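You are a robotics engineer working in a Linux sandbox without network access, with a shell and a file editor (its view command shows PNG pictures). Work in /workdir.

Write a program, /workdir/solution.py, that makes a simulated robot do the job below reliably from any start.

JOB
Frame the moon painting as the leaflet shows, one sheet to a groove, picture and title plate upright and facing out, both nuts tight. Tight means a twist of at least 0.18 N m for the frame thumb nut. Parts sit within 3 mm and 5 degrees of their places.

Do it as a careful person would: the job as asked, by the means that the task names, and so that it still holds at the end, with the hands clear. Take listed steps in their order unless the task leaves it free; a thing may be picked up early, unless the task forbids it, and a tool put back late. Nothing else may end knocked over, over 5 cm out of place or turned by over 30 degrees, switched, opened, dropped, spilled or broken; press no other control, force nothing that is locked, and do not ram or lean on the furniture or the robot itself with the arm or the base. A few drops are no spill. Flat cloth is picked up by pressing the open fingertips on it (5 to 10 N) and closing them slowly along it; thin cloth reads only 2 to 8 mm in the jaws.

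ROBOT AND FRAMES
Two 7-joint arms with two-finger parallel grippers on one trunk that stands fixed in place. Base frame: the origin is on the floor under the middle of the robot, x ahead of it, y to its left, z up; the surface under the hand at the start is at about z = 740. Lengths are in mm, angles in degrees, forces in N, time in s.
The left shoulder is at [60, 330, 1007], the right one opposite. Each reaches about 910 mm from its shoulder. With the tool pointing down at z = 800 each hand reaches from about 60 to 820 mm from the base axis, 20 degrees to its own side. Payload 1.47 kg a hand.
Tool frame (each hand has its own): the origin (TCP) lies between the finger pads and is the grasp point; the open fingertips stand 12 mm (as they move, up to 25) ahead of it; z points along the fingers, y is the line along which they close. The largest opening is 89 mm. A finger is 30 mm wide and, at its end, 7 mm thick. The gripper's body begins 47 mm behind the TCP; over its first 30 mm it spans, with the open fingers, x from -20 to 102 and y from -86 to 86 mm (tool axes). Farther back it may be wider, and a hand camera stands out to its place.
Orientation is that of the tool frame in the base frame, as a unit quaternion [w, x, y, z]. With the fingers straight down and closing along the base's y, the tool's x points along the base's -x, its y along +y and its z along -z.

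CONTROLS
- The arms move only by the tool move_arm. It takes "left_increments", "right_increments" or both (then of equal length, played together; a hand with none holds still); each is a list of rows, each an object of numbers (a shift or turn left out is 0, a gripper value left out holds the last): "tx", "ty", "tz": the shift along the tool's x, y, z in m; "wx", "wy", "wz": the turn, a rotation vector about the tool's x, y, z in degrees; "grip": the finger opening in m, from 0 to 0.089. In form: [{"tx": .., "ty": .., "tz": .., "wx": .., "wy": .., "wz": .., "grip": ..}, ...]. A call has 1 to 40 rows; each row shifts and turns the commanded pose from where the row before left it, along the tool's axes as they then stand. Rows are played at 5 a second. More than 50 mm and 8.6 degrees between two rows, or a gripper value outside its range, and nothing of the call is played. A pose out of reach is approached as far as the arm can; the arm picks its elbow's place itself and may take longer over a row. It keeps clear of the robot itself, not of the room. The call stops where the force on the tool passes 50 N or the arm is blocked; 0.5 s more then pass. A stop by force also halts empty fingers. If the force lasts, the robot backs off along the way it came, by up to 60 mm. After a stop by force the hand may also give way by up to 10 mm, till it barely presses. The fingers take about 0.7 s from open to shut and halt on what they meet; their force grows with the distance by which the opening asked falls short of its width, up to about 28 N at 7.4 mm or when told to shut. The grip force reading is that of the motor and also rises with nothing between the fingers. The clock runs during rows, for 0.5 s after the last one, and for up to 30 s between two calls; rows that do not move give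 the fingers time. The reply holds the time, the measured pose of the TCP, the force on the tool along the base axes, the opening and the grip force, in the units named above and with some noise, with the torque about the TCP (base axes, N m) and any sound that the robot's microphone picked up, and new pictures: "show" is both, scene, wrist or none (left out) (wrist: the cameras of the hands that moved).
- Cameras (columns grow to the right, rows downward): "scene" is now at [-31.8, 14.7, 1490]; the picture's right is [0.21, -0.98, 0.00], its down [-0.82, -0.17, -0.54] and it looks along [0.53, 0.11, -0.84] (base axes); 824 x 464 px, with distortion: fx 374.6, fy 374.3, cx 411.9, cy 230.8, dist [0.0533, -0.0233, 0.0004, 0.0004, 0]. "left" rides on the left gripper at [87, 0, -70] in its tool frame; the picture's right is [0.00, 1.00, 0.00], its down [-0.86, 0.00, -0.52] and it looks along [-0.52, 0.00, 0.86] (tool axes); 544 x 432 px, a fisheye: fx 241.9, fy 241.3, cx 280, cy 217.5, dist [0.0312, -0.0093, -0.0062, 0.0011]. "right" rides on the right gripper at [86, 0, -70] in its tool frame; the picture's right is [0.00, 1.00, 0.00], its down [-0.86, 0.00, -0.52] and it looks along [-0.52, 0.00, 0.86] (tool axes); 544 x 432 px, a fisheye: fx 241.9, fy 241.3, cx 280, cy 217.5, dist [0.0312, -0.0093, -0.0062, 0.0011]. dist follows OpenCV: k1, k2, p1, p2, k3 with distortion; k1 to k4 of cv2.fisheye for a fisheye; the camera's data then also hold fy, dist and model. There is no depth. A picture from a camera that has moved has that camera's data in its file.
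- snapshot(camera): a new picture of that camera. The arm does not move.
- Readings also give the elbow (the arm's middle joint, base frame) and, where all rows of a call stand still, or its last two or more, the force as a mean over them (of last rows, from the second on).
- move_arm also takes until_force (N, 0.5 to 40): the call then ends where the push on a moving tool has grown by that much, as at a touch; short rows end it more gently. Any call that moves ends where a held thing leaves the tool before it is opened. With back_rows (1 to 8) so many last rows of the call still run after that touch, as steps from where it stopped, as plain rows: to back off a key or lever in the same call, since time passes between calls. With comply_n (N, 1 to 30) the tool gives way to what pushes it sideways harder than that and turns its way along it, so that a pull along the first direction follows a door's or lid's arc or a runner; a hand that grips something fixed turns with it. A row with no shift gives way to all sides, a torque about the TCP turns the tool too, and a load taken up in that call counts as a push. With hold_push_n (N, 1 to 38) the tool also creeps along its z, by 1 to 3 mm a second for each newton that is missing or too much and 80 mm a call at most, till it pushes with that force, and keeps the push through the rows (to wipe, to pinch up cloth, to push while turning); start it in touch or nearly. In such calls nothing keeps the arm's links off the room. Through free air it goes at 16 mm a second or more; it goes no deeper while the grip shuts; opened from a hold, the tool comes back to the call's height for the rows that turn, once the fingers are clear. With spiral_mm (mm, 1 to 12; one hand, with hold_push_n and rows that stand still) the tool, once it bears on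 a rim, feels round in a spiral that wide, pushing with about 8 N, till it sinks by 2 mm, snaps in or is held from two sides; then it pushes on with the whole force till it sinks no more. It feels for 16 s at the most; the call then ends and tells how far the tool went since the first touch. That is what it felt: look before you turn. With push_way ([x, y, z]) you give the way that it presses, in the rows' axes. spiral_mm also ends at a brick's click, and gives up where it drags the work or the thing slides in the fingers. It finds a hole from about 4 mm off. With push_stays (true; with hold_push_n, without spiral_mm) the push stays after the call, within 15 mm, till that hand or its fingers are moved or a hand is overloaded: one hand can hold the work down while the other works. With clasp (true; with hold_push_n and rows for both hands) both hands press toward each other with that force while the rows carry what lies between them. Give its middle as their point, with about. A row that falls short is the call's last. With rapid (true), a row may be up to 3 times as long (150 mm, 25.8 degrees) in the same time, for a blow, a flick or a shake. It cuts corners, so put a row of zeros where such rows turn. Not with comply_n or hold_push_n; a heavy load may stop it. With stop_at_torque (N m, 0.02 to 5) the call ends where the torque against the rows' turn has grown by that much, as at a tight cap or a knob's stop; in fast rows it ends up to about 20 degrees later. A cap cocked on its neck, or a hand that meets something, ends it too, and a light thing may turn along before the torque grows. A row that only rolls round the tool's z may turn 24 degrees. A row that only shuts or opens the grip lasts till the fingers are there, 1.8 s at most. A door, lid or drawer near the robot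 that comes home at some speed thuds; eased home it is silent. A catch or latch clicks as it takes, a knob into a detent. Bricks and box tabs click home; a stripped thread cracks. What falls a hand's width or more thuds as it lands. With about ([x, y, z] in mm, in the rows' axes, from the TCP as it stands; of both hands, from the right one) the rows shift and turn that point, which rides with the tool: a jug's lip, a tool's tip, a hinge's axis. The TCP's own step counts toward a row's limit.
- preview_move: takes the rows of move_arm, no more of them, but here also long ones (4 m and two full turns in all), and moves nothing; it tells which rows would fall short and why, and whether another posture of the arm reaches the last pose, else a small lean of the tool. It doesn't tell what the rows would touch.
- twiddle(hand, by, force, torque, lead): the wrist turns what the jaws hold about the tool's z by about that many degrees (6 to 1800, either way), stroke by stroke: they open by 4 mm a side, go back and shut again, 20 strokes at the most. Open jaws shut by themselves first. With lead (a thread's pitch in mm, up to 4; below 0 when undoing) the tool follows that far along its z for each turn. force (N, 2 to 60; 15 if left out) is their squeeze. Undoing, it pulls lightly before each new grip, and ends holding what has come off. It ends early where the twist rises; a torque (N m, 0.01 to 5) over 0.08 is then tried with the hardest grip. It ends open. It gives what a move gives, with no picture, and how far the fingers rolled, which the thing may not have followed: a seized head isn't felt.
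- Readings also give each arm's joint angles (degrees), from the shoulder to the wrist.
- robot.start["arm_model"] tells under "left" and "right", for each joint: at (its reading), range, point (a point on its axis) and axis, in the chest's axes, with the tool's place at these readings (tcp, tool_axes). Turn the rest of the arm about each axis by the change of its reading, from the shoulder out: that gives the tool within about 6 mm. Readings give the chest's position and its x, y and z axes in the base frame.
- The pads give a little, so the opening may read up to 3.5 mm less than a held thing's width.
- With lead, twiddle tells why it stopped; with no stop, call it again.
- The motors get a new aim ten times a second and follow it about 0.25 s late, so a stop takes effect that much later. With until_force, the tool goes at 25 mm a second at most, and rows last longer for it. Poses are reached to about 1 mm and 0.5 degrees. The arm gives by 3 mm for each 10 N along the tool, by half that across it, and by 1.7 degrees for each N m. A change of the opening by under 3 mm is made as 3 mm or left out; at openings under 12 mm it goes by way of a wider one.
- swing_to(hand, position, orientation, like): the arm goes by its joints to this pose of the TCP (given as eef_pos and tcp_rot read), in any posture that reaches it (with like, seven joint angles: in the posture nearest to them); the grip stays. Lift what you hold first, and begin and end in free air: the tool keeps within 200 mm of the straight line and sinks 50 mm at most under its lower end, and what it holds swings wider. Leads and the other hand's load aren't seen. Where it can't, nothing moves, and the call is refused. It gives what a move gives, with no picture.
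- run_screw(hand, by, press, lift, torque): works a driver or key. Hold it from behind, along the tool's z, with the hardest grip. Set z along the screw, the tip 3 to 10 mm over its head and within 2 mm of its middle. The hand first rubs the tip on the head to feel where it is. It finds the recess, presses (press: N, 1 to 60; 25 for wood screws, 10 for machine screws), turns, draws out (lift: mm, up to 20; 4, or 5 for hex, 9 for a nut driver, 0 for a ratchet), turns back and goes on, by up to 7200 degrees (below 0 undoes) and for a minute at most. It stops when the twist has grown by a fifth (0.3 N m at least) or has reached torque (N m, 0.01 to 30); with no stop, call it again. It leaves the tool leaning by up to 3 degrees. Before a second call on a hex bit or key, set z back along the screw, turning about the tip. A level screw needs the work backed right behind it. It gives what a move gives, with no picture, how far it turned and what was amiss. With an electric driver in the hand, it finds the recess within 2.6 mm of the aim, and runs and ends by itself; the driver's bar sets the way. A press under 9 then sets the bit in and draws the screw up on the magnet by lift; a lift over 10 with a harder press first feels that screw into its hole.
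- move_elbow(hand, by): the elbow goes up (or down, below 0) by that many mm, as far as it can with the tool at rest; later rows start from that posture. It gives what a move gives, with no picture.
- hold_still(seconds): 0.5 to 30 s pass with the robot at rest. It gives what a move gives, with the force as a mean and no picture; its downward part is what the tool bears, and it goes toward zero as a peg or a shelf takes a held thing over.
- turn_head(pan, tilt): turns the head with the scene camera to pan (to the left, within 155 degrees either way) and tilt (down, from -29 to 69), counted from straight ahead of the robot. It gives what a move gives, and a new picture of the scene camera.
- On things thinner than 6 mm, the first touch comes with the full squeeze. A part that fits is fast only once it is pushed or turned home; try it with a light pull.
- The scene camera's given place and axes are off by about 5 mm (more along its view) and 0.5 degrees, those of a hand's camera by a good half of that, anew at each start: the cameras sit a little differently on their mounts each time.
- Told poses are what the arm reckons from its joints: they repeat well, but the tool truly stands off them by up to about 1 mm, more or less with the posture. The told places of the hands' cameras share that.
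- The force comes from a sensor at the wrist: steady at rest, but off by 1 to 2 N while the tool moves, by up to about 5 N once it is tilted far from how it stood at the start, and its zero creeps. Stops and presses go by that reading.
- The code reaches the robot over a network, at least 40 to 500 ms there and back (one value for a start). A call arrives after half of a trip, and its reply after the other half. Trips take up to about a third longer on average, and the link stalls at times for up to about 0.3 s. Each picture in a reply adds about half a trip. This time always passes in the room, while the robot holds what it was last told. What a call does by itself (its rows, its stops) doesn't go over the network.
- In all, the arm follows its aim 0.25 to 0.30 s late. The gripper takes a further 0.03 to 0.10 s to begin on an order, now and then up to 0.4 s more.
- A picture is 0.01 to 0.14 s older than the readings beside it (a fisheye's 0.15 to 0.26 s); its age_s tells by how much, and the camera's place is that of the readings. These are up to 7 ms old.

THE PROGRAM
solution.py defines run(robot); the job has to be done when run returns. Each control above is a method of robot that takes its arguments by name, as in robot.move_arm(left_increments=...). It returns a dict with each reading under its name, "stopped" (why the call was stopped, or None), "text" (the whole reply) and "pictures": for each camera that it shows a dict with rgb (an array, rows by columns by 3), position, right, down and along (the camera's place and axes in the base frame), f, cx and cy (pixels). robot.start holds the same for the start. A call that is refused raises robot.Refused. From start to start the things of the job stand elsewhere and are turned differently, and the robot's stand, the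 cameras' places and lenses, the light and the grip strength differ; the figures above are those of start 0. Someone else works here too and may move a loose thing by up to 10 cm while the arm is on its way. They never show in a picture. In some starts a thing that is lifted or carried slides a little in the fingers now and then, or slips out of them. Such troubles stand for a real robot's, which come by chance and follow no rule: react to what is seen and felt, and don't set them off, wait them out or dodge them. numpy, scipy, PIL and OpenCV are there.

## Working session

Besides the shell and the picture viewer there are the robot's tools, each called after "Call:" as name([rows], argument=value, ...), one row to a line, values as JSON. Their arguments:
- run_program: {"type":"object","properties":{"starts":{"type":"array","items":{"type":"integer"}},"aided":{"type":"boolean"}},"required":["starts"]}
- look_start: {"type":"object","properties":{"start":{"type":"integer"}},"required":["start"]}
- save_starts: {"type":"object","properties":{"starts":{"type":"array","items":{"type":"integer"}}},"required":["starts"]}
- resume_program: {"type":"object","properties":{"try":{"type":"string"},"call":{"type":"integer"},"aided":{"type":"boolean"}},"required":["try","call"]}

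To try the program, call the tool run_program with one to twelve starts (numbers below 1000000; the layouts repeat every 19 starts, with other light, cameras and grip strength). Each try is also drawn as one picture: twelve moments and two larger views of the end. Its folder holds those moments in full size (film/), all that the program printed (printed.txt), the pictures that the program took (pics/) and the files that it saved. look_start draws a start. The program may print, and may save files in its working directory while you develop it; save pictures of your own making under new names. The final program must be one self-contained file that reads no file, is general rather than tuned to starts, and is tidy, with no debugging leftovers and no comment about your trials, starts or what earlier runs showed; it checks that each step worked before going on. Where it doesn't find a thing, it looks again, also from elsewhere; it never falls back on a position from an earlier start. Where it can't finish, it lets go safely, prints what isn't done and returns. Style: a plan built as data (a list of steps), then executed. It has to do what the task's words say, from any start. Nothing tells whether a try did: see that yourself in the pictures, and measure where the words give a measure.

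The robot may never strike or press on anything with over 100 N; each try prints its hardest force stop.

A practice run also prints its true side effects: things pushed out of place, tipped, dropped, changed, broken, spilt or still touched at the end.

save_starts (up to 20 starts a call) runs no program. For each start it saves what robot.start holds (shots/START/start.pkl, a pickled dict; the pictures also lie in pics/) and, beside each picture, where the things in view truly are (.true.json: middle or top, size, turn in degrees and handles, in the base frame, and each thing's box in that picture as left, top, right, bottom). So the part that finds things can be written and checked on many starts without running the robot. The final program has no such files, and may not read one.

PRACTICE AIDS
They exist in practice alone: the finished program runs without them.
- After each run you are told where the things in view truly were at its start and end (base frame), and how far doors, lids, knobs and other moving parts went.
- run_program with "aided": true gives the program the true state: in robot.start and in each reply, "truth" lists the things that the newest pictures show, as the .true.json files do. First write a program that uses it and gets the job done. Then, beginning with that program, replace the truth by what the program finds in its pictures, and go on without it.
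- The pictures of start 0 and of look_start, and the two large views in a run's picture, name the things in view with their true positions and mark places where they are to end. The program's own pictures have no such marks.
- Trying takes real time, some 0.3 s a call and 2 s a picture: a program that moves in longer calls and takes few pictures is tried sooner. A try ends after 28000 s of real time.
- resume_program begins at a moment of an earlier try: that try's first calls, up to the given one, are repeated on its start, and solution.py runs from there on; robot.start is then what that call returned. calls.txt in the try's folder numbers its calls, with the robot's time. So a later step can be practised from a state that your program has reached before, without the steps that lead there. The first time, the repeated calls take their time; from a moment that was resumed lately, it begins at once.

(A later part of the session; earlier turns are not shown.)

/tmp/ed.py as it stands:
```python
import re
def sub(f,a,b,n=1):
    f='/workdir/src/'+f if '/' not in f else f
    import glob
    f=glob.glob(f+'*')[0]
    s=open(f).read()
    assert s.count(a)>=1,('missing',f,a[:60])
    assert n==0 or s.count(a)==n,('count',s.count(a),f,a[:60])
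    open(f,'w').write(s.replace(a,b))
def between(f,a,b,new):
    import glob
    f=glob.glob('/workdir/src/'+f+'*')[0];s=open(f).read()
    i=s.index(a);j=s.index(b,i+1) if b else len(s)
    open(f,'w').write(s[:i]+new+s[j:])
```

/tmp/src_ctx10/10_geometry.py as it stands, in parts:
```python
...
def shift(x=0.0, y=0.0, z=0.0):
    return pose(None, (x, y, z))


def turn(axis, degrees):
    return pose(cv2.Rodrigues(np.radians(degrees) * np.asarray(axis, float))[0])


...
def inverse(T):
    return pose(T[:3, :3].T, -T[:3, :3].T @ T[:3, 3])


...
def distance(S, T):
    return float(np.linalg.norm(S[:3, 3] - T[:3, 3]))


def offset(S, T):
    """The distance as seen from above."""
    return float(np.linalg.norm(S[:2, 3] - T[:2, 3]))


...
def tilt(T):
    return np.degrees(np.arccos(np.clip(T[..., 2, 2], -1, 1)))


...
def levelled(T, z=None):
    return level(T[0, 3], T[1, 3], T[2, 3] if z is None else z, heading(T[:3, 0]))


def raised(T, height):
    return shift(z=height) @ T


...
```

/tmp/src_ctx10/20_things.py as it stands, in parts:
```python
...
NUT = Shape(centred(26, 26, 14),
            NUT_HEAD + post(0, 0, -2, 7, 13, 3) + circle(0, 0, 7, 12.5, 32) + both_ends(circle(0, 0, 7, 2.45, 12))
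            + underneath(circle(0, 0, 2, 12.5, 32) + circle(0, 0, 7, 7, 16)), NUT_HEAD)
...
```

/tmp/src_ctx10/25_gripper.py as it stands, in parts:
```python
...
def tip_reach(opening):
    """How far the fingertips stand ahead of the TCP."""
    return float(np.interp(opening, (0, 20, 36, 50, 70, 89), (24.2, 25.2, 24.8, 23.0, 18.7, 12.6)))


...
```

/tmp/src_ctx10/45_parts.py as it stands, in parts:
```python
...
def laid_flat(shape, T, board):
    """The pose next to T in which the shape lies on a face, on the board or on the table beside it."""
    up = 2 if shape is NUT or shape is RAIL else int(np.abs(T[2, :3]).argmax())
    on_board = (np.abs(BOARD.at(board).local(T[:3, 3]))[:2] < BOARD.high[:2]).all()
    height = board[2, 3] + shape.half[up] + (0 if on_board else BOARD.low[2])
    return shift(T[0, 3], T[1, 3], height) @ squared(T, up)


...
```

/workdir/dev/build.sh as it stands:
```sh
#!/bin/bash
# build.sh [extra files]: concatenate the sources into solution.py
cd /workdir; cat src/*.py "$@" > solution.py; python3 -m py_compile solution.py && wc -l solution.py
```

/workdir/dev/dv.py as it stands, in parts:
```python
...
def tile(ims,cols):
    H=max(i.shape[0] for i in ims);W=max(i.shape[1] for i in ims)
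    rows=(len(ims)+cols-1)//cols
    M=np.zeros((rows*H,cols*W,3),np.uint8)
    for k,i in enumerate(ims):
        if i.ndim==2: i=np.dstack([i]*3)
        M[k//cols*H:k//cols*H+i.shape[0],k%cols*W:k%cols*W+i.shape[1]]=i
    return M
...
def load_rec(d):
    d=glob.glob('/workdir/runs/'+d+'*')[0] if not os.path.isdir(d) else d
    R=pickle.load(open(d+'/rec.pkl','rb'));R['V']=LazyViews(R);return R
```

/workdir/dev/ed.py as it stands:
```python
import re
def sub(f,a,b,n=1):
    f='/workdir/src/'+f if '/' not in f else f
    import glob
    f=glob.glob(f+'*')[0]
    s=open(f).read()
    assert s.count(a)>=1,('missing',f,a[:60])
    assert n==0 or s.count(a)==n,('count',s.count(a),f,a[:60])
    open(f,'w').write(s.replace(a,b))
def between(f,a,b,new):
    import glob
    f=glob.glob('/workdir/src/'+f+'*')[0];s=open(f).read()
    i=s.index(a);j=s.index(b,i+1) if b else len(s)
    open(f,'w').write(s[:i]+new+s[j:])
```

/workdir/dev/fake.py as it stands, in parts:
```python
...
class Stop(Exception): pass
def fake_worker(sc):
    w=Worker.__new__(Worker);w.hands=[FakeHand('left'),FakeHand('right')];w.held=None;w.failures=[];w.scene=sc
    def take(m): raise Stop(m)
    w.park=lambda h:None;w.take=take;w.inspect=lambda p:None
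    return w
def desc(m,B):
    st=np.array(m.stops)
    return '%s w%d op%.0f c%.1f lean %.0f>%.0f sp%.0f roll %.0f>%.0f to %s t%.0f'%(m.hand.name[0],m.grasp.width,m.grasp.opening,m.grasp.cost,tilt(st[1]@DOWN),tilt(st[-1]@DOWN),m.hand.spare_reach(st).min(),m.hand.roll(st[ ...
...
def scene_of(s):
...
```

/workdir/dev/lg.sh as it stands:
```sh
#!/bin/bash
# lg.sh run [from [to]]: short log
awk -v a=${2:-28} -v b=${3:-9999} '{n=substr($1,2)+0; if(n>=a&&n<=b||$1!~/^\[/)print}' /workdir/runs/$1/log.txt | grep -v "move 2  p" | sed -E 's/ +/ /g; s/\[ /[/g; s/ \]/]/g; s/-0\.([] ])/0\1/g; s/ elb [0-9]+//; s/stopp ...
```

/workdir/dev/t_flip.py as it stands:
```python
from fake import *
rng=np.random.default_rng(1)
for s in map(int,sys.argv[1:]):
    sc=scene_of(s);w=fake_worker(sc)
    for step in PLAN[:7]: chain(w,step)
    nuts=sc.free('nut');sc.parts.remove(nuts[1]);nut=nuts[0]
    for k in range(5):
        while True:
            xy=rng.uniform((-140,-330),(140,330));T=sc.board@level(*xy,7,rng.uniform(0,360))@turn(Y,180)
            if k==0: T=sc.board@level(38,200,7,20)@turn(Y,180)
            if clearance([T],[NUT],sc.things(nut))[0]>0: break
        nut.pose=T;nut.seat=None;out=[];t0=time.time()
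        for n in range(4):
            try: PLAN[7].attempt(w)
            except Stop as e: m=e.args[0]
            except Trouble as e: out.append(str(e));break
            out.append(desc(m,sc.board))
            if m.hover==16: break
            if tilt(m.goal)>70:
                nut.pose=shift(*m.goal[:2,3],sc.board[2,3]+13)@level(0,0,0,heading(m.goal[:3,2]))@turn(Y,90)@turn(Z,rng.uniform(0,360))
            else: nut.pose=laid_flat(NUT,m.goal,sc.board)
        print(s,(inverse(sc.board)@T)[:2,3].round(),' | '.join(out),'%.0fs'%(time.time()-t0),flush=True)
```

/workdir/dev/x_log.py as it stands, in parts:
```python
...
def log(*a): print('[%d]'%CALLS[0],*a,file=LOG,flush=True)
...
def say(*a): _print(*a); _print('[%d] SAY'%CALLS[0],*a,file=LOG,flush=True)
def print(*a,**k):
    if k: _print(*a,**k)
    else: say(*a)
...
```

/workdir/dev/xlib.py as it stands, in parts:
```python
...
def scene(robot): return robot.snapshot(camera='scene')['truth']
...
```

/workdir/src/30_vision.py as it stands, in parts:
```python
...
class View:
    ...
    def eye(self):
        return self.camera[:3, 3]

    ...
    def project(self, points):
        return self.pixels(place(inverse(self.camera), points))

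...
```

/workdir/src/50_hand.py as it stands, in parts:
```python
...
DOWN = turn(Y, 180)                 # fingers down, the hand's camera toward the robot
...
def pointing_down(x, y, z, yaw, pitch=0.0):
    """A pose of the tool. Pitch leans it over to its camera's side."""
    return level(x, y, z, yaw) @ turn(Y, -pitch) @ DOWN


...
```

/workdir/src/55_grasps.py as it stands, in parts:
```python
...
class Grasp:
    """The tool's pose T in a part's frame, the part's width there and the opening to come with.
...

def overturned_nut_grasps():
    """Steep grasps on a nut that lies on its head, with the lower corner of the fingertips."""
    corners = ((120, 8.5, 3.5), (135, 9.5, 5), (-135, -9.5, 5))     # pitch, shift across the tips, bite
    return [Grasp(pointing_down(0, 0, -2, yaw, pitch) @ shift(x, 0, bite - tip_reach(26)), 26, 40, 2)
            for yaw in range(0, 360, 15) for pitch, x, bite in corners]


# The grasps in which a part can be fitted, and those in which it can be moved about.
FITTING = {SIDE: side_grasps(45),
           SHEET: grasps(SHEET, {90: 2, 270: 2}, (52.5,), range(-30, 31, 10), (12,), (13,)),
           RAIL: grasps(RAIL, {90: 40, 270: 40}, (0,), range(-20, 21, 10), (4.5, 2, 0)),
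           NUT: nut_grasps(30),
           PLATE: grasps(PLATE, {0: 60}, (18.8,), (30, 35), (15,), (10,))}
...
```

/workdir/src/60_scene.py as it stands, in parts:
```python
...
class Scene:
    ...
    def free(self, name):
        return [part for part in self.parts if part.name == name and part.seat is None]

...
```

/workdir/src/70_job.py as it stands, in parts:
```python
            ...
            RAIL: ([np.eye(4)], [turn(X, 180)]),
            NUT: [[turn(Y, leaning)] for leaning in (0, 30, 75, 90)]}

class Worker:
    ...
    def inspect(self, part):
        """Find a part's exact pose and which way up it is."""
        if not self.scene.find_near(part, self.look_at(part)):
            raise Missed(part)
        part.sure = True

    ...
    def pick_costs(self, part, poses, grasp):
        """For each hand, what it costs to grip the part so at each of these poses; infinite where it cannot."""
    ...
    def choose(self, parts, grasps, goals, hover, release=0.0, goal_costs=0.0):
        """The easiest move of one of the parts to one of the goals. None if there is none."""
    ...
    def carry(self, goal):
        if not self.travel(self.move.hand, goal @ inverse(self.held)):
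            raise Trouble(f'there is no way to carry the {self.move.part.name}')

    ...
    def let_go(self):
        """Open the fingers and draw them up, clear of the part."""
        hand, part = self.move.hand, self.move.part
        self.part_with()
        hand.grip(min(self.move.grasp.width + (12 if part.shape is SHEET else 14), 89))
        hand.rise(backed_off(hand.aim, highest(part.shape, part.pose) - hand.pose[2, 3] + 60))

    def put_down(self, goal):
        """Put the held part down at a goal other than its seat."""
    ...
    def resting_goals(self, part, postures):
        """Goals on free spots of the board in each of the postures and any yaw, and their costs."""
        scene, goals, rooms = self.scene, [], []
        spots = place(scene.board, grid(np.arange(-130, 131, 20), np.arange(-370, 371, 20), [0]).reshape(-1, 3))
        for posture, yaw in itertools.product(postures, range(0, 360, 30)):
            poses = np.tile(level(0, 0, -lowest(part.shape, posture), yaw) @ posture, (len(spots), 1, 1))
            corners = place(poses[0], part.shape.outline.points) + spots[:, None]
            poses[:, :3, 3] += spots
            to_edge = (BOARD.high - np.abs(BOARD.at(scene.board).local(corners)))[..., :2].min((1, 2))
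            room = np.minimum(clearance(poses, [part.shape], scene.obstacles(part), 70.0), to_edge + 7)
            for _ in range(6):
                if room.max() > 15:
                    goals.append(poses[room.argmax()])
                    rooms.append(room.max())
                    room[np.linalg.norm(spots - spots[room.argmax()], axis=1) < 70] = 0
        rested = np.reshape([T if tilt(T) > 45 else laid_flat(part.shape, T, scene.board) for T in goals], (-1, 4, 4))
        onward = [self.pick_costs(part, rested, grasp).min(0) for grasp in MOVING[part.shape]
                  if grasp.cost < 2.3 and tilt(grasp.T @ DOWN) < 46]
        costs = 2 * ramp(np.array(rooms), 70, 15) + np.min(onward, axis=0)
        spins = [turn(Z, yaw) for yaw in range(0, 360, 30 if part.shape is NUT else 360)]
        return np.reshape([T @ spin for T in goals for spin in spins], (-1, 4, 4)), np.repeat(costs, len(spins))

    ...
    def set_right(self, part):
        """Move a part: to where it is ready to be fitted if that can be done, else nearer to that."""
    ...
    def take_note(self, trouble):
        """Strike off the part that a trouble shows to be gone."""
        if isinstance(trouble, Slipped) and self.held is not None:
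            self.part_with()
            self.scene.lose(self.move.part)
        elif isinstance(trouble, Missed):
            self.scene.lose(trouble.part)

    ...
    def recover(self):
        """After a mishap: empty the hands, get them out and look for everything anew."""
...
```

Call:
run_program(starts=[70,71], aided=true)

```text
start 70: the program ran to its end; ended at 3108 s after 1436 calls; force stops 0; side effects: none; picture: runs/039_start70/film.png
truly, at the start (base frame, mm): frame foot middle [423.0, 168.0, 829.0], turned -91.0 degrees; grooved frame side middle [538.0, 200.0, 808.0], turned -111.0 degrees; grooved frame side middle [501.0, 118.0, 808.0], turned -35.0 degrees; backing board middle [456.0, 457.0, 808.0], turned -91.0 degrees; moon painting middle [343.0, -121.0, 808.0], turned -91.0 degrees; window mount middle [356.0, 459.0, 808.0], turned -91.0 degrees; acrylic pane middle [449.0, -123.0, 808.0], turned -91.0 degrees; frame top rail middle [308.0, 170.0, 759.0], turned -91.0 degrees; title plate middle [274.0, -19.0, 767.0], turned -91.0 degrees; frame thumb nut middle [376.0, 334.0, 759.0], turned -91.0 degrees; frame thumb nut middle [245.0, 230.0, 759.0], turned 141.0 degrees; picture frame board middle [393.0, 168.0, 757.0], turned -91.0 degrees; picture frame leaflet middle [712.0, 218.0, 873.0], turned -93.0 degrees
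truly, at the end (base frame, mm): frame foot middle [423.0, 168.0, 829.0], turned -91.0 degrees; grooved frame side middle [538.0, 200.0, 808.0], turned -111.0 degrees; grooved frame side middle [501.0, 118.0, 808.0], turned -35.0 degrees; backing board middle [456.0, 457.0, 808.0], turned -91.0 degrees; moon painting middle [343.0, -121.0, 808.0], turned -91.0 degrees; window mount middle [356.0, 459.0, 808.0], turned -91.0 degrees; acrylic pane middle [449.0, -123.0, 808.0], turned -91.0 degrees; frame top rail middle [308.0, 170.0, 759.0], turned -91.0 degrees; title plate middle [274.0, -19.0, 767.0], turned -91.0 degrees; frame thumb nut middle [376.0, 334.0, 759.0], turned -91.0 degrees; frame thumb nut middle [245.0, 230.0, 759.0], turned 141.0 degrees
no scramble
no scramble
no scramble
no scramble
no scramble
no scramble
no scramble
no scramble
no scramble
no scramble
no scramble
no scramble
no scramble
no scramble
no scramble
no scramble
no scramble
no scramble
no scramble
no scramble
no scramble
no scramble
no scramble
no scramble
no scramble
no scramble

start 71: the program ran to its end; ended at 4314 s after 1643 calls; force stops 0; side effects: none; picture: runs/039_start71/film.png
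truly, at the start (base frame, mm): frame foot middle [415.0, 104.0, 829.0], turned -90.0 degrees; grooved frame side middle [498.0, 385.0, 808.0], turned -120.0 degrees; grooved frame side middle [393.0, -64.0, 808.0], turned -113.0 degrees; backing board middle [443.0, 394.0, 808.0], turned -90.0 degrees; moon painting middle [342.0, -186.0, 808.0], turned -90.0 degrees; window mount middle [343.0, 394.0, 808.0], turned -90.0 degrees; acrylic pane middle [447.0, -186.0, 808.0], turned -90.0 degrees; frame top rail middle [294.0, 64.0, 759.0], turned -97.0 degrees; title plate middle [270.0, -86.0, 767.0], turned -90.0 degrees; frame thumb nut middle [316.0, 195.0, 759.0], turned 134.0 degrees; frame thumb nut middle [531.0, 95.0, 759.0], turned -118.0 degrees; picture frame board middle [385.0, 104.0, 757.0], turned -90.0 degrees; picture frame leaflet middle [699.0, 115.0, 873.0], turned -96.0 degrees
truly, at the end (base frame, mm): frame foot middle [415.0, 104.0, 829.0], turned -90.0 degrees; grooved frame side middle [498.0, 385.0, 808.0], turned -120.0 degrees; grooved frame side middle [393.0, -64.0, 808.0], turned -113.0 degrees; backing board middle [446.0, 394.0, 808.0], turned -90.0 degrees; moon painting middle [345.0, -186.0, 808.0], turned -90.0 degrees; window mount middle [346.0, 394.0, 808.0], turned -90.0 degrees; acrylic pane middle [449.0, -186.0, 808.0], turned -90.0 degrees; frame top rail middle [294.0, 64.0, 759.0], turned -97.0 degrees; title plate middle [270.0, -86.0, 767.0], turned -90.0 degrees; frame thumb nut middle [305.0, -203.0, 759.0], turned 18.0 degrees; frame thumb nut middle [531.0, 95.0, 759.0], turned -118.0 degrees
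no scramble
no scramble
no scramble
no scramble
no scramble
no scramble
no scramble
no scramble
no scramble
no scramble
no scramble
no scramble
no scramble
no scramble
no scramble
no scramble
no scramble
no scramble
no scramble
no scramble
no scramble
no scramble
no scramble
```

```bash
cd /workdir && grep "STATE\|TAKE\|NEAR\|NO MOVE" runs/039_start71/log.txt | head -16 | cut -c1-170; W=170 dev/lg.sh 039_start71 40 110 | grep -v "NO MOVE" | head -50
```

```text
[41] NEAR nut True v [12, 13, 14, 15] at [146.3  -8.6   7.3] tilt 0 err [ 0.4  0.6 -0.6] /0
[41] STATE down 0 moved False
[41] NO MOVE nut 864
[41] NO MOVE nut 864
[83] NEAR nut True v [28, 29, 30, 31] at [146.3  -8.4   7.5] tilt 0 err [ 0.4  0.8 -0.4] /0
[83] STATE down 0 moved False
[83] NO MOVE nut 864
[83] NO MOVE nut 864
[125] NEAR nut True v [44, 45, 46, 47] at [146.4  -8.4   7.2] tilt 0 err [ 0.5  0.9 -0.7] /0
[125] STATE down 0 moved False
[125] NO MOVE nut 864
[125] NO MOVE nut 864
[166] NEAR nut True v [60, 61, 62, 63] at [146.5  -8.3   7.1] tilt 0 err [ 0.7  0.9 -0.8] /0
[166] STATE down 0 moved False
[166] NO MOVE nut 864
[166] NO MOVE nut 864
[41] NEAR nut True v [12, 13, 14, 15] at [146.3 -8.6 7.3] tilt 0 err [0.4 0.6 -0.6] /0
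[41] STATE down 0 moved False
[41] SAY no scramble
[68] foot/recover FOOT v [16, 17, 18] sup 0.89 n 2999 d [-0.1 0 0] 0.0 err [0. 0.5 -1.] tilt 0.0/0
[68] FOUND [('rail', [-91.0, -40.0, 7.0], 0, True), ('side', [8.0, -168.0, 56.0], 0, True), ('side', [112.0, 282.0, 56.0], 0, True), ('nut', [145.0, -9.0, 7.0], 0, True),
[73] t303 r swin 0 like=[77.2, -37.5, -45.4, 125.9, -26.0, 83.2, -97.48955292199916] p [279.9 -569.6 1096.5] F [0. 0.9 0.] T [-0.13, 0.01, 0.02] op 88.8 
[83] NEAR nut True v [28, 29, 30, 31] at [146.3 -8.4 7.5] tilt 0 err [0.4 0.8 -0.4] /0
[83] STATE down 0 moved False
[83] SAY no scramble
[110] foot/recover FOOT v [32, 33, 34] sup 0.88 n 3000 d [0.1 0. -0.2] 0.0 err [0.1 0.4 -1.1] tilt 0.0/0
[110] FOUND [('rail', [-91.0, -40.0, 7.0], 0, True), ('side', [112.0, 282.0, 56.0], 0, True), ('side', [8.0, -168.0, 56.0], 0, True), ('nut', [149.0, -9.0, 4.0], 19, Fals
```

```bash
cd /workdir && grep "STATE\|TAKE\|NEAR" runs/039_start71/log.txt | uniq -f2 | cut -c1-170 | awk '!/down 0 moved False/' | sed -n 10,60p
```

```text
[319] STATE down 0 moved 26
[319] TAKE nut right lean 60>45 slant 0 op 40  w 26 cost 2.0 at [-110.9 -323.8    7.3] tilt 0 to [-110.  -290.    14.1] t105 cpu 199
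[348] NEAR nut True v [122, 123, 124, 125] at [ -88.4 -301.     7.2] tilt 0 err [ 0.2 -0.3 -0.7] /0
[348] STATE down 0 moved 25
[391] NEAR nut True v [138, 139, 140, 141] at [ -88.9 -300.8    8.6] tilt 5 err [-0.3 -0.1  0.7] /0
[391] STATE down 5 moved 24
[391] TAKE nut right lean 56>45 slant 0 op 40  w 26 cost 2.0 at [ -88.9 -300.8    8.6] tilt 5 to [-110.  -290.    14.1] t105 cpu 222
[420] NEAR nut True v [145, 146, 147, 148] at [ -79.2 -308.2    7.1] tilt 0 err [ 0.4 -0.5 -0.8] /0
[420] STATE down 0 moved 36
[461] NEAR nut True v [161, 162, 163, 164] at [ -79.5 -308.     7.2] tilt 0 err [ 0.1 -0.4 -0.7] /0
[461] STATE down 0 moved 35
[502] NEAR nut True v [177, 178, 179, 180] at [ -79.6 -308.     7.2] tilt 0 err [ 0.  -0.3 -0.7] /0
[502] STATE down 0 moved 35
[543] NEAR nut True v [193, 194, 195, 196] at [ -79.5 -308.1    7.2] tilt 0 err [ 0.1 -0.5 -0.7] /0
[543] STATE down 0 moved 36
[584] NEAR nut True v [209, 210, 211, 212] at [ -79.7 -308.     7.2] tilt 0 err [-0.2 -0.3 -0.7] /0
[584] STATE down 0 moved 35
[625] NEAR nut True v [225, 226, 227, 228] at [ -79.4 -308.1    7.2] tilt 0 err [ 0.2 -0.4 -0.7] /0
[625] STATE down 0 moved 36
[666] NEAR nut True v [241, 242, 243, 244] at [ -79.7 -308.2    7.1] tilt 0 err [-0.1 -0.6 -0.8] /0
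[666] STATE down 0 moved 35
[707] NEAR nut True v [257, 258, 259, 260] at [ -79.5 -308.     7.2] tilt 0 err [ 0.1 -0.3 -0.7] /0
[707] STATE down 0 moved 35
[748] NEAR nut True v [273, 274, 275, 276] at [ -79.8 -308.1    7.1] tilt 0 err [-0.2 -0.4 -0.8] /0
[748] STATE down 0 moved 35
[789] NEAR nut True v [289, 290, 291, 292] at [ -79.5 -308.2    7.1] tilt 0 err [ 0.1 -0.5 -0.8] /0
[789] STATE down 0 moved 36
[830] NEAR nut True v [305, 306, 307, 308] at [ -79.3 -308.1    7.2] tilt 0 err [ 0.2 -0.5 -0.7] /0
[830] STATE down 0 moved 36
[871] NEAR nut True v [321, 322, 323, 324] at [ -79.4 -307.9    7.2] tilt 0 err [ 0.1 -0.3 -0.7] /0
[871] STATE down 0 moved 36
[912] NEAR nut True v [337, 338, 339, 340] at [ -79.5 -308.     7.2] tilt 0 err [ 0.  -0.3 -0.7] /0
[912] STATE down 0 moved 35
[953] NEAR nut True v [353, 354, 355, 356] at [ -79.4 -308.     7.3] tilt 0 err [ 0.2 -0.4 -0.6] /0
[953] STATE down 0 moved 36
[994] NEAR nut True v [369, 370, 371, 372] at [ -79.3 -307.9    7.2] tilt 0 err [ 0.2 -0.2 -0.7] /0
[994] STATE down 0 moved 36
[1035] NEAR nut True v [385, 386, 387, 388] at [ -79.4 -308.1    7.3] tilt 0 err [ 0.2 -0.5 -0.7] /0
[1035] STATE down 0 moved 36
```

```bash
cd /workdir && grep -n "TAKE" runs/039_start71/log.txt | cut -c1-170; W=190 dev/lg.sh 039_start71 249 348 | grep -v "NO MOVE" | head -50
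```

```text
90:[291] TAKE nut right lean 60>45 slant 0 op 40  w 26 cost 2.0 at [-44.1 137.2   6.9] tilt 0 to [-110.  -350.    14.1] t105 cpu 194
106:[319] TAKE nut right lean 60>45 slant 0 op 40  w 26 cost 2.0 at [-110.9 -323.8    7.3] tilt 0 to [-110.  -290.    14.1] t105 cpu 199
135:[391] TAKE nut right lean 56>45 slant 0 op 40  w 26 cost 2.0 at [ -88.9 -300.8    8.6] tilt 5 to [-110.  -290.    14.1] t105 cpu 222
[251] NEAR nut True v [92, 93, 94, 95] at [146.3 -8.6 7.4] tilt 0 err [0.4 0.6 -0.6] /0
[251] STATE down 0 moved False
[251] SAY no scramble
[277] foot/recover FOOT v [96, 97, 98] sup 0.87 n 2998 d [0.1 0 -0.2] 0.1 err [0.1 0.5 -1.1] tilt 0.0/0
[277] FOUND [('rail', [-91.0, -40.0, 7.0], 0, True), ('side', [8.0, -168.0, 56.0], 0, True), ('side', [112.0, 282.0, 56.0], 0, True), ('nut', [-69.0, 91.0, 7.0], 0, True), ('nut', [145.0, -9
[291] NEAR nut True v [108, 109, 110, 111] at [-44.1 137.2 6.9] tilt 0 err [0.3 0.8 -1.] /0
[291] STATE down 0 moved False
[291] TAKE nut right lean 60>45 slant 0 op 40 w 26 cost 2.0 at [-44.1 137.2 6.9] tilt 0 to [-110. -350. 14.1] t105 cpu 194
[294] sight NUT v [112] sup 0.96 n 74 d [-0.5 -1.1 0] 0.1 err [-0.2 -0.3 -1.] tilt 0.0/0
[296] t1218 r move 7 until_=5 p [329.4 233.7 779.5] F [1.5 1.9 -0.6] T [-0.1, 0.06, -0.11] op 40.4 
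[297] sight NUT v [113] sup 0.68 n 74 d [0.4 0. 0] 0.0 err [0.2 -0.3 -1.] tilt 0.0/0
[301] held v 114 sup 0.62 n 72 x1 d [4.1 0.6 -4.1] [0 0. 0] err [-0.6 0.6 0.4] tilt 75.1/105
[303] t1237 r move 10 until_=3 p [275.1 -263.2 780.5] F [1.6 1.3 0.3] T [-0.15, 0.16, 0.14] op 25.6 row 5: TOUCH 
[319] NEAR nut True v [115, 116, 117, 118] at [-110.9 -323.8 7.3] tilt 0 err [-0.4 0 -0.6] /0
[319] STATE down 0 moved 26
[319] TAKE nut right lean 60>45 slant 0 op 40 w 26 cost 2.0 at [-110.9 -323.8 7.3] tilt 0 to [-110. -290. 14.1] t105 cpu 199
[322] sight NUT v [119] sup 0.93 n 74 d [-0.4 -0.7 0.] 0.1 err [-0.8 -0.8 -0.6] tilt 0.0/0
[324] t1322 r move 7 until_=5 p [261.5 -213.2 779.5] F [0.2 1.2 0.] T [-0.09, 0.03, -0.13] op 40.4 
[325] sight NUT v [120] sup 0.69 n 74 d [0.1 0 -0.1] 0.1 err [-0.6 -0.8 -0.7] tilt 0.0/0
[330] held v 121 sup 0.58 n 74 x1 d [2.4 0.2 -2.5] [0 0. 0] err [0.5 -0.5 0.7] tilt 74.8/106
[332] t1342 r move 10 until_=3 p [256.9 -175.3 780.3] F [0.1 1. 0.] T [-0.12, 0.01, -0.09] op 26.0 row 5: TOUCH 
[343] t1390 r move 23 p [273.5 -185.7 925.7] F [-0.4 0.5 0.1] T [-0.06, -0.04, 0.01] op 88.8 
[345] t1393 r move 1 show=wrist p [273.5 -185.7 926.2] F [-0.4 0.5 0.2] T [-0.08, -0.04, 0.01] op 88.8 
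[348] NEAR nut True v [122, 123, 124, 125] at [-88.4 -301. 7.2] tilt 0 err [0.2 -0.3 -0.7] /0
[348] STATE down 0 moved 25
[348] SAY no scramble
```

```bash
cd /workdir && cat > /tmp/e.py <<'EOF'
exec(open('/workdir/dev/ed.py').read())
between('55','def overturned_nut_grasps','# The grasps in which a part can be fitted','''def overturned_nut_grasps():
    """Grasps on a nut that lies on its head. The steep ones pinch it with the lower corner of the fingertips."""
    ways = ((180, 0, 6.5), (135, 9.5, 5), (-135, -9.5, 5), (120, 8.5, 3.5))     # pitch, shift across the tips, bite
    return [Grasp(pointing_down(0, 0, -2, yaw, pitch) @ shift(x, 0, bite - tip_reach(26)), 26, 40, 1)
            for yaw in range(0, 360, 30) for pitch, x, bite in ways]


''')
sub('70',"for leaning in (0, 30, 75, 90)]}","for leaning in (0, 30, 90, 180)]}")
sub('70',"tilt(grasp.T @ DOWN) < 46]","tilt(grasp.T @ DOWN) < max(46, tilt(postures[0]) - 44)]")
EOF
python3 /tmp/e.py
cat > dev/x_flip.py <<'EOF'


UPSTEEP=[Grasp(pointing_down(0,0,7,yaw,pitch)@shift(x,0,bite-tip_reach(26)),26,40,2) for yaw in range(0,360,30) for pitch,x,bite in ((-60,7.5,5.5),(-45,8.5,6),(45,-8.5,6),(-30,6,6))]
def scramble(w,nut,lean,drop=0):
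    goals,costs=w.resting_goals(nut,[turn(Y,lean)])
    rooms=np.array([np.linalg.norm((inverse(w.scene.board)@g)[:2,3]-(-70,-30))/50 for g in goals])
    if m:=w.choose([nut],UPSTEEP,goals,30,10,rooms):
        w.take(m)
        if drop: w.carry(raised(m.goal,drop));nut.sure=False;w.let_go()
        else: w.put_down(m.goal)
        return True
    goals,costs=w.resting_goals(nut,[np.eye(4)])
    costs=np.min([w.pick_costs(nut,goals[::12],g).min(0) for g in UPSTEEP[::4]],axis=0).repeat(12)
    m=w.choose([nut],FITTING[NUT],goals,30,0,costs)
    w.take(m);w.put_down(m.goal);return False
def execute(plan,w):
    last=None;cases=itertools.cycle([(90,0),(75,0),(105,0),(105,50),(90,50)]);case=next(cases);did=''
    for k in range(22):
        try:
            nuts=w.scene.free('nut')
            nut=min(nuts,key=lambda p:distance(p.pose,last if last is not None else w.scene.board@shift(-100)))
            w.inspect(nut);t=tilt(nut.pose)
            log('STATE after',did,'tilt %.0f'%t,'moved',last is not None and '%.0f'%offset(last,nut.pose))
            if t>3: did='set_right %.0f'%t;w.set_right(nut)
            else:
                did=case
                if scramble(w,nut,*case): case=next(cases)
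                else: did='shift'
            last=nut.pose
        except Trouble as e:
            say(e);w.take_note(e)
            try: w.recover()
            except Trouble as e: say(e);w.take_note(e)
EOF
cat > dev/t_flip3.py <<'EOF'
from fake import *
exec(open('x_flip.py').read())
sc=scene_of(19);w=fake_worker(sc);nut=sc.free('nut')[0]
for L in (90,75,105):
  for k in range(2):
    try: scramble(w,nut,L)
    except Stop as e: m=e.args[0];print(L,desc(m,sc.board));nut.pose=laid_flat(NUT,levelled(m.goal),sc.board)
EOF
cd dev; timeout 500 python3 t_flip3.py; timeout 300 python3 t_flip.py 24
```

```text
90 l w26 op46 c1.4 lean 15>15 sp115 roll 94>-110 to [-110, 210, 7] t0
90 l w26 op40 c2.0 lean 45>45 sp459 roll -22>-100 to [-110, 190, 13] t90
75 l w26 op40 c2.0 lean 45>30 sp489 roll -17>-100 to [-110, 190, 13] t75
75 l w26 op40 c2.0 lean 45>30 sp489 roll -17>-100 to [-110, 190, 13] t75
105 l w26 op40 c2.0 lean 60>45 sp459 roll 14>-100 to [-110, 190, 14] t105
105 l w26 op40 c2.0 lean 60>45 sp459 roll -11>-100 to [-110, 190, 14] t105
24 [ 38. 200.] l w26 op40 c1.0 lean 60>30 sp312 roll 26>45 to [-90, 150, 13] t90 | l w26 op46 c1.4 lean 32>30 sp427 roll 52>-100 to [-90, 150, 10] t30 | l w26 op46 c0.0 lean 0>0 sp246 roll -102>-84 to [38, 83, 155] t0 21s
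24 [-53. -51.] l w26 op40 c1.0 lean 60>30 sp312 roll 11>45 to [-90, 150, 13] t90 | l w26 op46 c0.7 lean 30>30 sp428 roll 49>-100 to [-90, 150, 10] t30 | l w26 op46 c0.0 lean 0>0 sp246 roll 78>-84 to [38, 83, 155] t0 21s
24 [  14. -312.] r w26 op40 c1.0 lean 45>45 sp239 roll 74>-36 to [-90, -10, 13] t90 | l w26 op46 c0.7 lean 45>17 sp436 roll -50>89 to [-90, 150, 10] t30 | l w26 op46 c0.0 lean 0>0 sp246 roll 78>-9 to [38, 83, 155] t0 22s
24 [-48. 190.] l w26 op40 c1.0 lean 60>30 sp312 roll 29>45 to [-90, 150, 13] t90 | l w26 op46 c0.7 lean 45>17 sp453 roll 50>89 to [-90, 150, 10] t30 | l w26 op46 c0.0 lean 0>0 sp246 roll -102>-84 to [38, 83, 155] t0 22s
24 [-102.  -64.] r w26 op40 c1.0 lean 45>45 sp302 roll -109>-36 to [-90, -10, 13] t90 | l w26 op46 c0.7 lean 30>30 sp400 roll -48>-100 to [-90, 150, 10] t30 | l w26 op46 c0.0 lean 0>0 sp246 roll 78>-69 to [38, 83, 155] t0 21s
```

```bash
cd /workdir && dev/build.sh dev/x_log.py dev/x_flip.py
```

```text
2377 solution.py
```

Call:
run_program(starts=[70,71], aided=true)

```text
start 70: the program ran to its end; ended at 2673 s after 1311 calls; force stops 0; side effects: none; picture: runs/040_start70/film.png
truly, at the start (base frame, mm): frame foot middle [423.0, 168.0, 829.0], turned -91.0 degrees; grooved frame side middle [538.0, 200.0, 808.0], turned -111.0 degrees; grooved frame side middle [501.0, 118.0, 808.0], turned -35.0 degrees; backing board middle [456.0, 457.0, 808.0], turned -91.0 degrees; moon painting middle [343.0, -121.0, 808.0], turned -91.0 degrees; window mount middle [356.0, 459.0, 808.0], turned -91.0 degrees; acrylic pane middle [449.0, -123.0, 808.0], turned -91.0 degrees; frame top rail middle [308.0, 170.0, 759.0], turned -91.0 degrees; title plate middle [274.0, -19.0, 767.0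], turned -91.0 degrees; frame thumb nut middle [376.0, 334.0, 759.0], turned -91.0 degrees; frame thumb nut middle [245.0, 230.0, 759.0], turned 141.0 degrees; picture frame board middle [393.0, 168.0, 757.0], turned -91.0 degrees; picture frame leaflet middle [712.0, 218.0, 873.0], turned -93.0 degrees
truly, at the end (base frame, mm): frame foot middle [423.0, 168.0, 829.0], turned -91.0 degrees; grooved frame side middle [538.0, 200.0, 808.0], turned -111.0 degrees; grooved frame side middle [501.0, 118.0, 808.0], turned -35.0 degrees; backing board middle [459.0, 457.0, 808.0], turned -91.0 degrees; moon painting middle [347.0, -121.0, 808.0], turned -91.0 degrees; window mount middle [359.0, 459.0, 808.0], turned -91.0 degrees; acrylic pane middle [446.0, -123.0, 808.0], turned -91.0 degrees; frame top rail middle [308.0, 170.0, 759.0], turned -91.0 degrees; title plate middle [274.0, -19.0, 767.0], turned -91.0 degrees; frame thumb nut middle [376.0, 334.0, 759.0], turned -91.0 degrees; frame thumb nut middle [296.0, 337.0, 765.0], turned 104.0 degrees
it slipped out of the left hand
it slipped out of the left hand
the nut is not where it was
the nut is not where it was
the nut is not where it was
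the nut is not where it was
it slipped out of the left hand
it slipped out of the left hand
it slipped out of the left hand

start 71: the program ran to its end; ended at 2599 s after 973 calls; force stops 0; side effects: none; picture: runs/040_start71/film.png
truly, at the start (base frame, mm): frame foot middle [415.0, 104.0, 829.0], turned -90.0 degrees; grooved frame side middle [498.0, 385.0, 808.0], turned -120.0 degrees; grooved frame side middle [393.0, -64.0, 808.0], turned -113.0 degrees; backing board middle [443.0, 394.0, 808.0], turned -90.0 degrees; moon painting middle [342.0, -186.0, 808.0], turned -90.0 degrees; window mount middle [343.0, 394.0, 808.0], turned -90.0 degrees; acrylic pane middle [447.0, -186.0, 808.0], turned -90.0 degrees; frame top rail middle [294.0, 64.0, 759.0], turned -97.0 degrees; title plate middle [270.0, -86.0, 767.0], turned -90.0 degrees; frame thumb nut middle [316.0, 195.0, 759.0], turned 134.0 degrees; frame thumb nut middle [531.0, 95.0, 759.0], turned -118.0 degrees; picture frame board middle [385.0, 104.0, 757.0], turned -90.0 degrees; picture frame leaflet middle [699.0, 115.0, 873.0], turned -96.0 degrees
truly, at the end (base frame, mm): frame foot middle [415.0, 104.0, 829.0], turned -90.0 degrees; grooved frame side middle [498.0, 385.0, 808.0], turned -120.0 degrees; grooved frame side middle [393.0, -64.0, 808.0], turned -113.0 degrees; backing board middle [446.0, 394.0, 808.0], turned -90.0 degrees; moon painting middle [345.0, -186.0, 808.0], turned -90.0 degrees; window mount middle [346.0, 394.0, 808.0], turned -90.0 degrees; acrylic pane middle [444.0, -186.0, 808.0], turned -90.0 degrees; frame top rail middle [294.0, 64.0, 759.0], turned -97.0 degrees; title plate middle [270.0, -86.0, 767.0],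 turned -90.0 degrees; frame thumb nut middle [294.0, 251.0, 759.0], turned -28.0 degrees; frame thumb nut middle [531.0, 95.0, 759.0], turned -118.0 degrees
the nut is not where it was
the nut is not where it was
```

```bash
cd /workdir && for s in 70 71; do grep "STATE\|TAKE\|SAY" runs/040_start$s/log.txt | cut -c1-150 | sed 's/slant 0 op//; s/cpu.*//'; done
```

```text
[40] STATE after  tilt 0 moved False
[40] TAKE nut left lean 45>45  40  w 26 cost 2.0 at [-149.    57.5    7.1] tilt 0 to [  10.  -170.    12.9] t90 
[68] STATE after (90, 0) tilt 87 moved 3
[70] TAKE nut left lean 57>30  46  w 26 cost 1.4 at [  11.3 -166.8   13.9] tilt 87 to [-110.  170.    7.] t0 
[78] SAY it slipped out of the left hand
[121] STATE after set_right 87 tilt 0 moved 11
[122] TAKE nut left lean 0>0  46  w 26 cost 0.0 at [  21.4 -172.     7.2] tilt 0 to [-110.  170.    7.] t0 
[152] STATE after shift tilt 0 moved 1
[152] TAKE nut left lean 45>30  40  w 26 cost 2.0 at [-109.   170.3    7.1] tilt 0 to [-110.  170.   13.] t75 
[179] STATE after (75, 0) tilt 0 moved 13
[179] TAKE nut left lean 60>45  40  w 26 cost 2.0 at [-110.4  182.7    7.2] tilt 0 to [-110.   170.    14.1] t105 
[188] SAY it slipped out of the left hand
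[230] STATE after (105, 0) tilt 0 moved 13
[230] TAKE nut left lean 60>45  40  w 26 cost 2.0 at [-111.   182.1    7.2] tilt 0 to [-110.   170.    14.1] t105 
[257] STATE after (105, 0) tilt 0 moved 16
[257] TAKE nut left lean 60>45  40  w 26 cost 2.0 at [-104.8  155.9    7.1] tilt 0 to [-110.   170.    14.1] t105 
[280] SAY the nut is not where it was
[320] STATE after (105, 50) tilt 0 moved 19
[320] TAKE nut left lean 60>30  40  w 26 cost 2.0 at [-97.  157.    7.3] tilt 0 to [-90.  150.   12.9] t90 
[347] SAY the nut is not where it was
[387] STATE after (90, 50) tilt 90 moved 4
[387] TAKE nut left lean 30>30  46  w 26 cost 0.7 at [-93.7 150.3  13.9] tilt 90 to [-110.   170.     9.6] t30 
[414] STATE after set_right 90 tilt 0 moved 5
[414] TAKE nut left lean 45>45  40  w 26 cost 2.0 at [-111.7  166.     7.1] tilt 0 to [-110.   170.    12.9] t90 
[442] STATE after (90, 0) tilt 74 moved 9
[442] TAKE nut left lean 29>15  46  w 26 cost 0.0 at [-116.2  175.8   12.9] tilt 74 to [-110.   170.     9.6] t30 
[445] SAY the nut is not where it was
[486] STATE after set_right 74 tilt 81 moved 13
[486] TAKE nut left lean 36>15  46  w 26 cost 0.7 at [-119.   178.8   12.5] tilt 81 to [-110.   170.     9.6] t30 
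[492] SAY the nut is not where it was
[532] STATE after set_right 81 tilt 81 moved 12
[532] TAKE nut left lean 21>30  36  w 26 cost 1.7 at [-118.8  178.7   14. ] tilt 81 to [-110.   170.     9.6] t30 
[559] STATE after set_right 81 tilt 180 moved 5
[559] TAKE nut left lean 60>30  40  w 26 cost 1.0 at [-112.4  166.6    7.2] tilt 180 to [-110.   170.    12.9] t90 
[587] STATE after set_right 180 tilt 82 moved 4
[588] TAKE nut right lean 37>15  46  w 26 cost 0.7 at [-111.   173.7   12.8] tilt 82 to [-110.  -290.     9.6] t30 
[616] STATE after set_right 82 tilt 180 moved 5
[617] TAKE nut left lean 60>30  40  w 26 cost 1.0 at [-113.8 -287.3    7.1] tilt 180 to [-110.   170.    12.9] t90 
[643] STATE after set_right 180 tilt 81 moved 4
[643] TAKE nut left lean 36>15  46  w 26 cost 1.4 at [-107.8  173.6   13.6] tilt 81 to [-110.   170.     9.6] t30 
[652] SAY it slipped out of the left hand
[694] STATE after set_right 81 tilt 180 moved 19
[694] TAKE nut left lean 60>30  40  w 26 cost 1.0 at [-91.3 172.3   7.2] tilt 180 to [-110.   170.    12.9] t90 
[720] STATE after set_right 180 tilt 78 moved 2
[720] TAKE nut left lean 33>15  46  w 26 cost 0.0 at [-108.2  168.7   12.7] tilt 78 to [-110.   170.     9.6] t30 
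[730] SAY it slipped out of the left hand
[772] STATE after set_right 78 tilt 94 moved 3
[774] TAKE nut left lean 19>15  46  w 26 cost 0.0 at [-110.9  167.7   14.1] tilt 94 to [-90.  150.   12.9] t90 
[784] SAY it slipped out of the left hand
[41] STATE after  tilt 0 moved False
[42] TAKE nut left lean 45>45  40  w 26 cost 2.0 at [-68.9  91.4   7. ] tilt 0 to [-90.  150.   12.9] t90 
[71] STATE after (90, 0) tilt 94 moved 6
[71] TAKE nut left lean 34>30  46  w 26 cost 0.7 at [-92.2 143.4  14.5] tilt 94 to [-90.  150.    9.6] t30 
[74] SAY the nut is not where it was
[116] STATE after set_right 94 tilt 93 moved 7
[116] TAKE nut left lean 33>30  46  w 26 cost 0.7 at [-92.3 143.1  14.2] tilt 93 to [-90.  150.    9.6] t30 
[145] STATE after set_right 93 tilt 0 moved 3
[146] TAKE nut left lean 45>30  40  w 26 cost 2.0 at [-91.4 146.7   7.4] tilt 0 to [-90. 130.  13.] t75 
[174] STATE after (75, 0) tilt 92 moved 2
[174] TAKE nut left lean 32>30  46  w 26 cost 0.7 at [-90.9 128.1  13.5] tilt 92 to [-90.  150.    9.6] t30 
[202] STATE after set_right 92 tilt 0 moved 4
[203] TAKE nut left lean 60>45  40  w 26 cost 2.0 at [-91.5 146.8   7.3] tilt 0 to [-90.  150.   14.1] t105 
[230] STATE after (105, 0) tilt 0 moved 20
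[230] TAKE nut left lean 60>45  40  w 26 cost 2.0 at [-71.8 158.4   7.3] tilt 0 to [-90.  150.   14.1] t105 
[257] STATE after (105, 50) tilt 0 moved 20
[257] TAKE nut left lean 60>30  40  w 26 cost 2.0 at [-72.5 162.    7.3] tilt 0 to [-90.  130.   12.9] t90 
[282] SAY the nut is not where it was
[324] STATE after (90, 50) tilt 180 moved 20
[324] TAKE nut left lean 0>0  40  w 26 cost 1.0 at [-89.3 110.1   7.3] tilt 180 to [-90. 150.   7.] t180 
[352] STATE after set_right 180 tilt 180 moved 3
[354] TAKE nut left lean 0>0  40  w 26 cost 1.0 at [-88.6 148.1   7.4] tilt 180 to [-90. 150.   7.] t180 
[382] STATE after set_right 180 tilt 180 moved 2
[382] TAKE nut left lean 0>0  40  w 26 cost 1.0 at [-87.7 150.3   7.7] tilt 180 to [-90. 150.   7.] t180 
[410] STATE after set_right 180 tilt 8 moved 2
[410] TAKE nut left lean 8>0  46  w 26 cost 0.7 at [-88.1 150.1   4.7] tilt 8 to [-90. 150.   7.] t0 
[440] STATE after set_right 8 tilt 180 moved 2
[440] TAKE nut left lean 0>0  40  w 26 cost 1.0 at [-89.2 148.4   7.5] tilt 180 to [-90. 150.   7.] t180 
[468] STATE after set_right 180 tilt 9 moved 2
[468] TAKE nut left lean 9>0  46  w 26 cost 0.7 at [-88.  149.3   4.6] tilt 9 to [-90. 150.   7.] t0 
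[498] STATE after set_right 9 tilt 180 moved 2
[498] TAKE nut left lean 0>0  40  w 26 cost 1.0 at [-89.2 148.6   7.4] tilt 180 to [-90. 150.   7.] t180 
[527] STATE after set_right 180 tilt 4 moved 2
[527] TAKE nut left lean 4>0  46  w 26 cost 0.7 at [-91.4 147.8   3.9] tilt 4 to [-90. 150.   7.] t0 
[555] STATE after set_right 4 tilt 180 moved 1
[555] TAKE nut left lean 0>0  40  w 26 cost 1.0 at [-89.3 150.1   7.8] tilt 180 to [-90. 150.   7.] t180 
[584] STATE after set_right 180 tilt 180 moved 2
[585] TAKE nut left lean 0>0  40  w 26 cost 1.0 at [-90.1 152.1   7.7] tilt 180 to [-90. 150.   7.] t180 
[613] STATE after set_right 180 tilt 180 moved 2
[613] TAKE nut left lean 0>0  40  w 26 cost 1.0 at [-88.  150.9   7.7] tilt 180 to [-90. 150.   7.] t180 
[643] STATE after set_right 180 tilt 4 moved 3
[643] TAKE nut left lean 4>0  46  w 26 cost 0.7 at [-91.4 147.1   4. ] tilt 4 to [-90. 150.   7.] t0 
[673] STATE after set_right 4 tilt 180 moved 1
[673] TAKE nut left lean 0>0  40  w 26 cost 1.0 at [-89.3 149.8   7.5] tilt 180 to [-90. 150.   7.] t180 
```

```bash
cd /workdir && grep -h "NEAR" runs/040_start7*/log.txt | grep -v "tilt 0 .*/0$" | cut -c1-130; sed -n 1,400p runs/040_start71/log.txt | awk '/\[324\]/' | cut -c1-150
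cat > dev/t_nutpic.py <<'EOF'
from dv import *
ims=[]
for spec in sys.argv[1:]:
    run,n=spec.split(':');R=load_rec(run)
    for k in range(4):
        v=R['V'][int(n)+k];ts=[t for t in v.truth if 'nut' in t['name']]
        if not ts: continue
        t=min(ts,key=lambda t:np.linalg.norm(v.eye-t['centre']));u=v.project(np.array([t['centre']]))[0]
        im=cv2.getRectSubPix(v.rgb[:,:,::-1].copy(),(70,70),tuple(map(float,u)));im=cv2.resize(im,None,fx=4,fy=4,interpolation=cv2.INTER_CUBIC)
        cv2.putText(im,'%s %d'%(v.n,t['tilt']),(2,14),0,.5,(0,0,255),1);ims.append(im)
cv2.imwrite('/tmp/n.png',tile(ims,4))
EOF
```

```text
[68] NEAR nut True v [19, 20, 21, 22] at [  11.3 -166.8   13.9] tilt 87 err [ 0.8  0.6 -0.4] /90
[280] NEAR nut False v [82, 83, 84, 85] at [-110.3  170.8   63.6] tilt 105 []
[347] NEAR nut False v [104, 105, 106, 107] at [-89.8 150.8  62.7] tilt 90 []
[387] NEAR nut True v [120, 121, 122, 123] at [-93.7 150.3  13.9] tilt 90 err [ 0.2  0.8 -0.4] /90
[442] NEAR nut True v [134, 135, 136, 137] at [-116.2  175.8   12.9] tilt 74 err [ 1.1 -0.3 -1.3] /90
[486] NEAR nut True v [151, 152, 153, 154] at [-119.   178.8   12.5] tilt 81 err [-1.6  2.8 -1.8] /90
[532] NEAR nut True v [169, 170, 171, 172] at [-118.8  178.7   14. ] tilt 81 err [-1.4  2.7 -0.2] /90
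[559] NEAR nut True v [176, 177, 178, 179] at [-112.4  166.6    7.2] tilt 180 err [-0.3  0.4 -1. ] /180
[587] NEAR nut True v [183, 184, 185, 186] at [-111.   173.7   12.8] tilt 82 err [-1.7  3.6 -1.5] /90
[616] NEAR nut True v [190, 191, 192, 193] at [-113.8 -287.3    7.1] tilt 180 err [ 0.3  0.6 -1.2] /180
[643] NEAR nut True v [197, 198, 199, 200] at [-107.8  173.6   13.6] tilt 81 err [-1.5  3.3 -0.6] /90
[694] NEAR nut True v [214, 215, 216, 217] at [-91.3 172.3   7.2] tilt 180 err [ 0.   0.8 -1. ] /180
[720] NEAR nut True v [221, 222, 223, 224] at [-108.2  168.7   12.7] tilt 78 err [ 1.  -0.5 -1.5] /90
[772] NEAR nut True v [239, 240, 241, 242] at [-110.9  167.7   14.1] tilt 94 err [ 0.3 -0.5 -0.2] /90
[71] NEAR nut True v [19, 20, 21, 22] at [-92.2 143.4  14.5] tilt 94 err [1.2 1.1 0.7] /90
[116] NEAR nut True v [36, 37, 38, 39] at [-92.3 143.1  14.2] tilt 93 err [1.1 0.9 0.3] /90
[174] NEAR nut True v [50, 51, 52, 53] at [-90.9 128.1  13.5] tilt 92 err [ 0.4  1.9 -0.3] /90
[282] NEAR nut False v [76, 77, 78, 79] at [-89.7 130.1  62.3] tilt 90 []
[324] NEAR nut True v [92, 93, 94, 95] at [-89.3 110.1   7.3] tilt 180 err [-0.   0.8 -0.6] /180
[352] NEAR nut True v [99, 100, 101, 102] at [-88.6 148.1   7.4] tilt 180 err [ 0.8  0.9 -0.5] /180
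[382] NEAR nut True v [106, 107, 108, 109] at [-87.7 150.3   7.7] tilt 180 err [-0.3  1.1 -0.2] /180
[410] NEAR nut True v [113, 114, 115, 116] at [-88.1 150.1   4.7] tilt 8 err [ 0.3 -0.1 -3.2] /180
[440] NEAR nut True v [120, 121, 122, 123] at [-89.2 148.4   7.5] tilt 180 err [ 0.2  0.2 -0.4] /180
[468] NEAR nut True v [127, 128, 129, 130] at [-88.  149.3   4.6] tilt 9 err [ 0.4  0.1 -3.3] /180
[498] NEAR nut True v [134, 135, 136, 137] at [-89.2 148.6   7.4] tilt 180 err [ 0.2  0.3 -0.5] /180
[527] NEAR nut True v [141, 142, 143, 144] at [-91.4 147.8   3.9] tilt 4 err [-0.1  0.6 -4. ] /180
[555] NEAR nut True v [148, 149, 150, 151] at [-89.3 150.1   7.8] tilt 180 err [ 0.1  0.9 -0.1] /180
[584] NEAR nut True v [155, 156, 157, 158] at [-90.1 152.1   7.7] tilt 180 err [ 0.3  0.9 -0.2] /180
[613] NEAR nut True v [162, 163, 164, 165] at [-88.  150.9   7.7] tilt 180 err [ 0.4  0.7 -0.2] /180
[643] NEAR nut True v [169, 170, 171, 172] at [-91.4 147.1   4. ] tilt 4 err [ 0.   0.9 -3.9] /180
[673] NEAR nut True v [176, 177, 178, 179] at [-89.3 149.8   7.5] tilt 180 err [ 0.1  0.5 -0.4] /180
[324] NEAR nut True v [92, 93, 94, 95] at [-89.3 110.1   7.3] tilt 180 err [-0.   0.8 -0.6] /180
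[324] STATE after (90, 50) tilt 180 moved 20
[324] NO MOVE nut 864
[324] NO MOVE nut 864
[324] NO MOVE nut 864
[324] TAKE nut left lean 0>0 slant 0 op 40  w 26 cost 1.0 at [-89.3 110.1   7.3] tilt 180 to [-90. 150.   7.] t180 cpu 148
```

```bash
cd /workdir/dev && python3 t_nutpic.py 040_start70:120 040_start70:151 040_start70:183 040_start71:113
```

```text
(no output)
```

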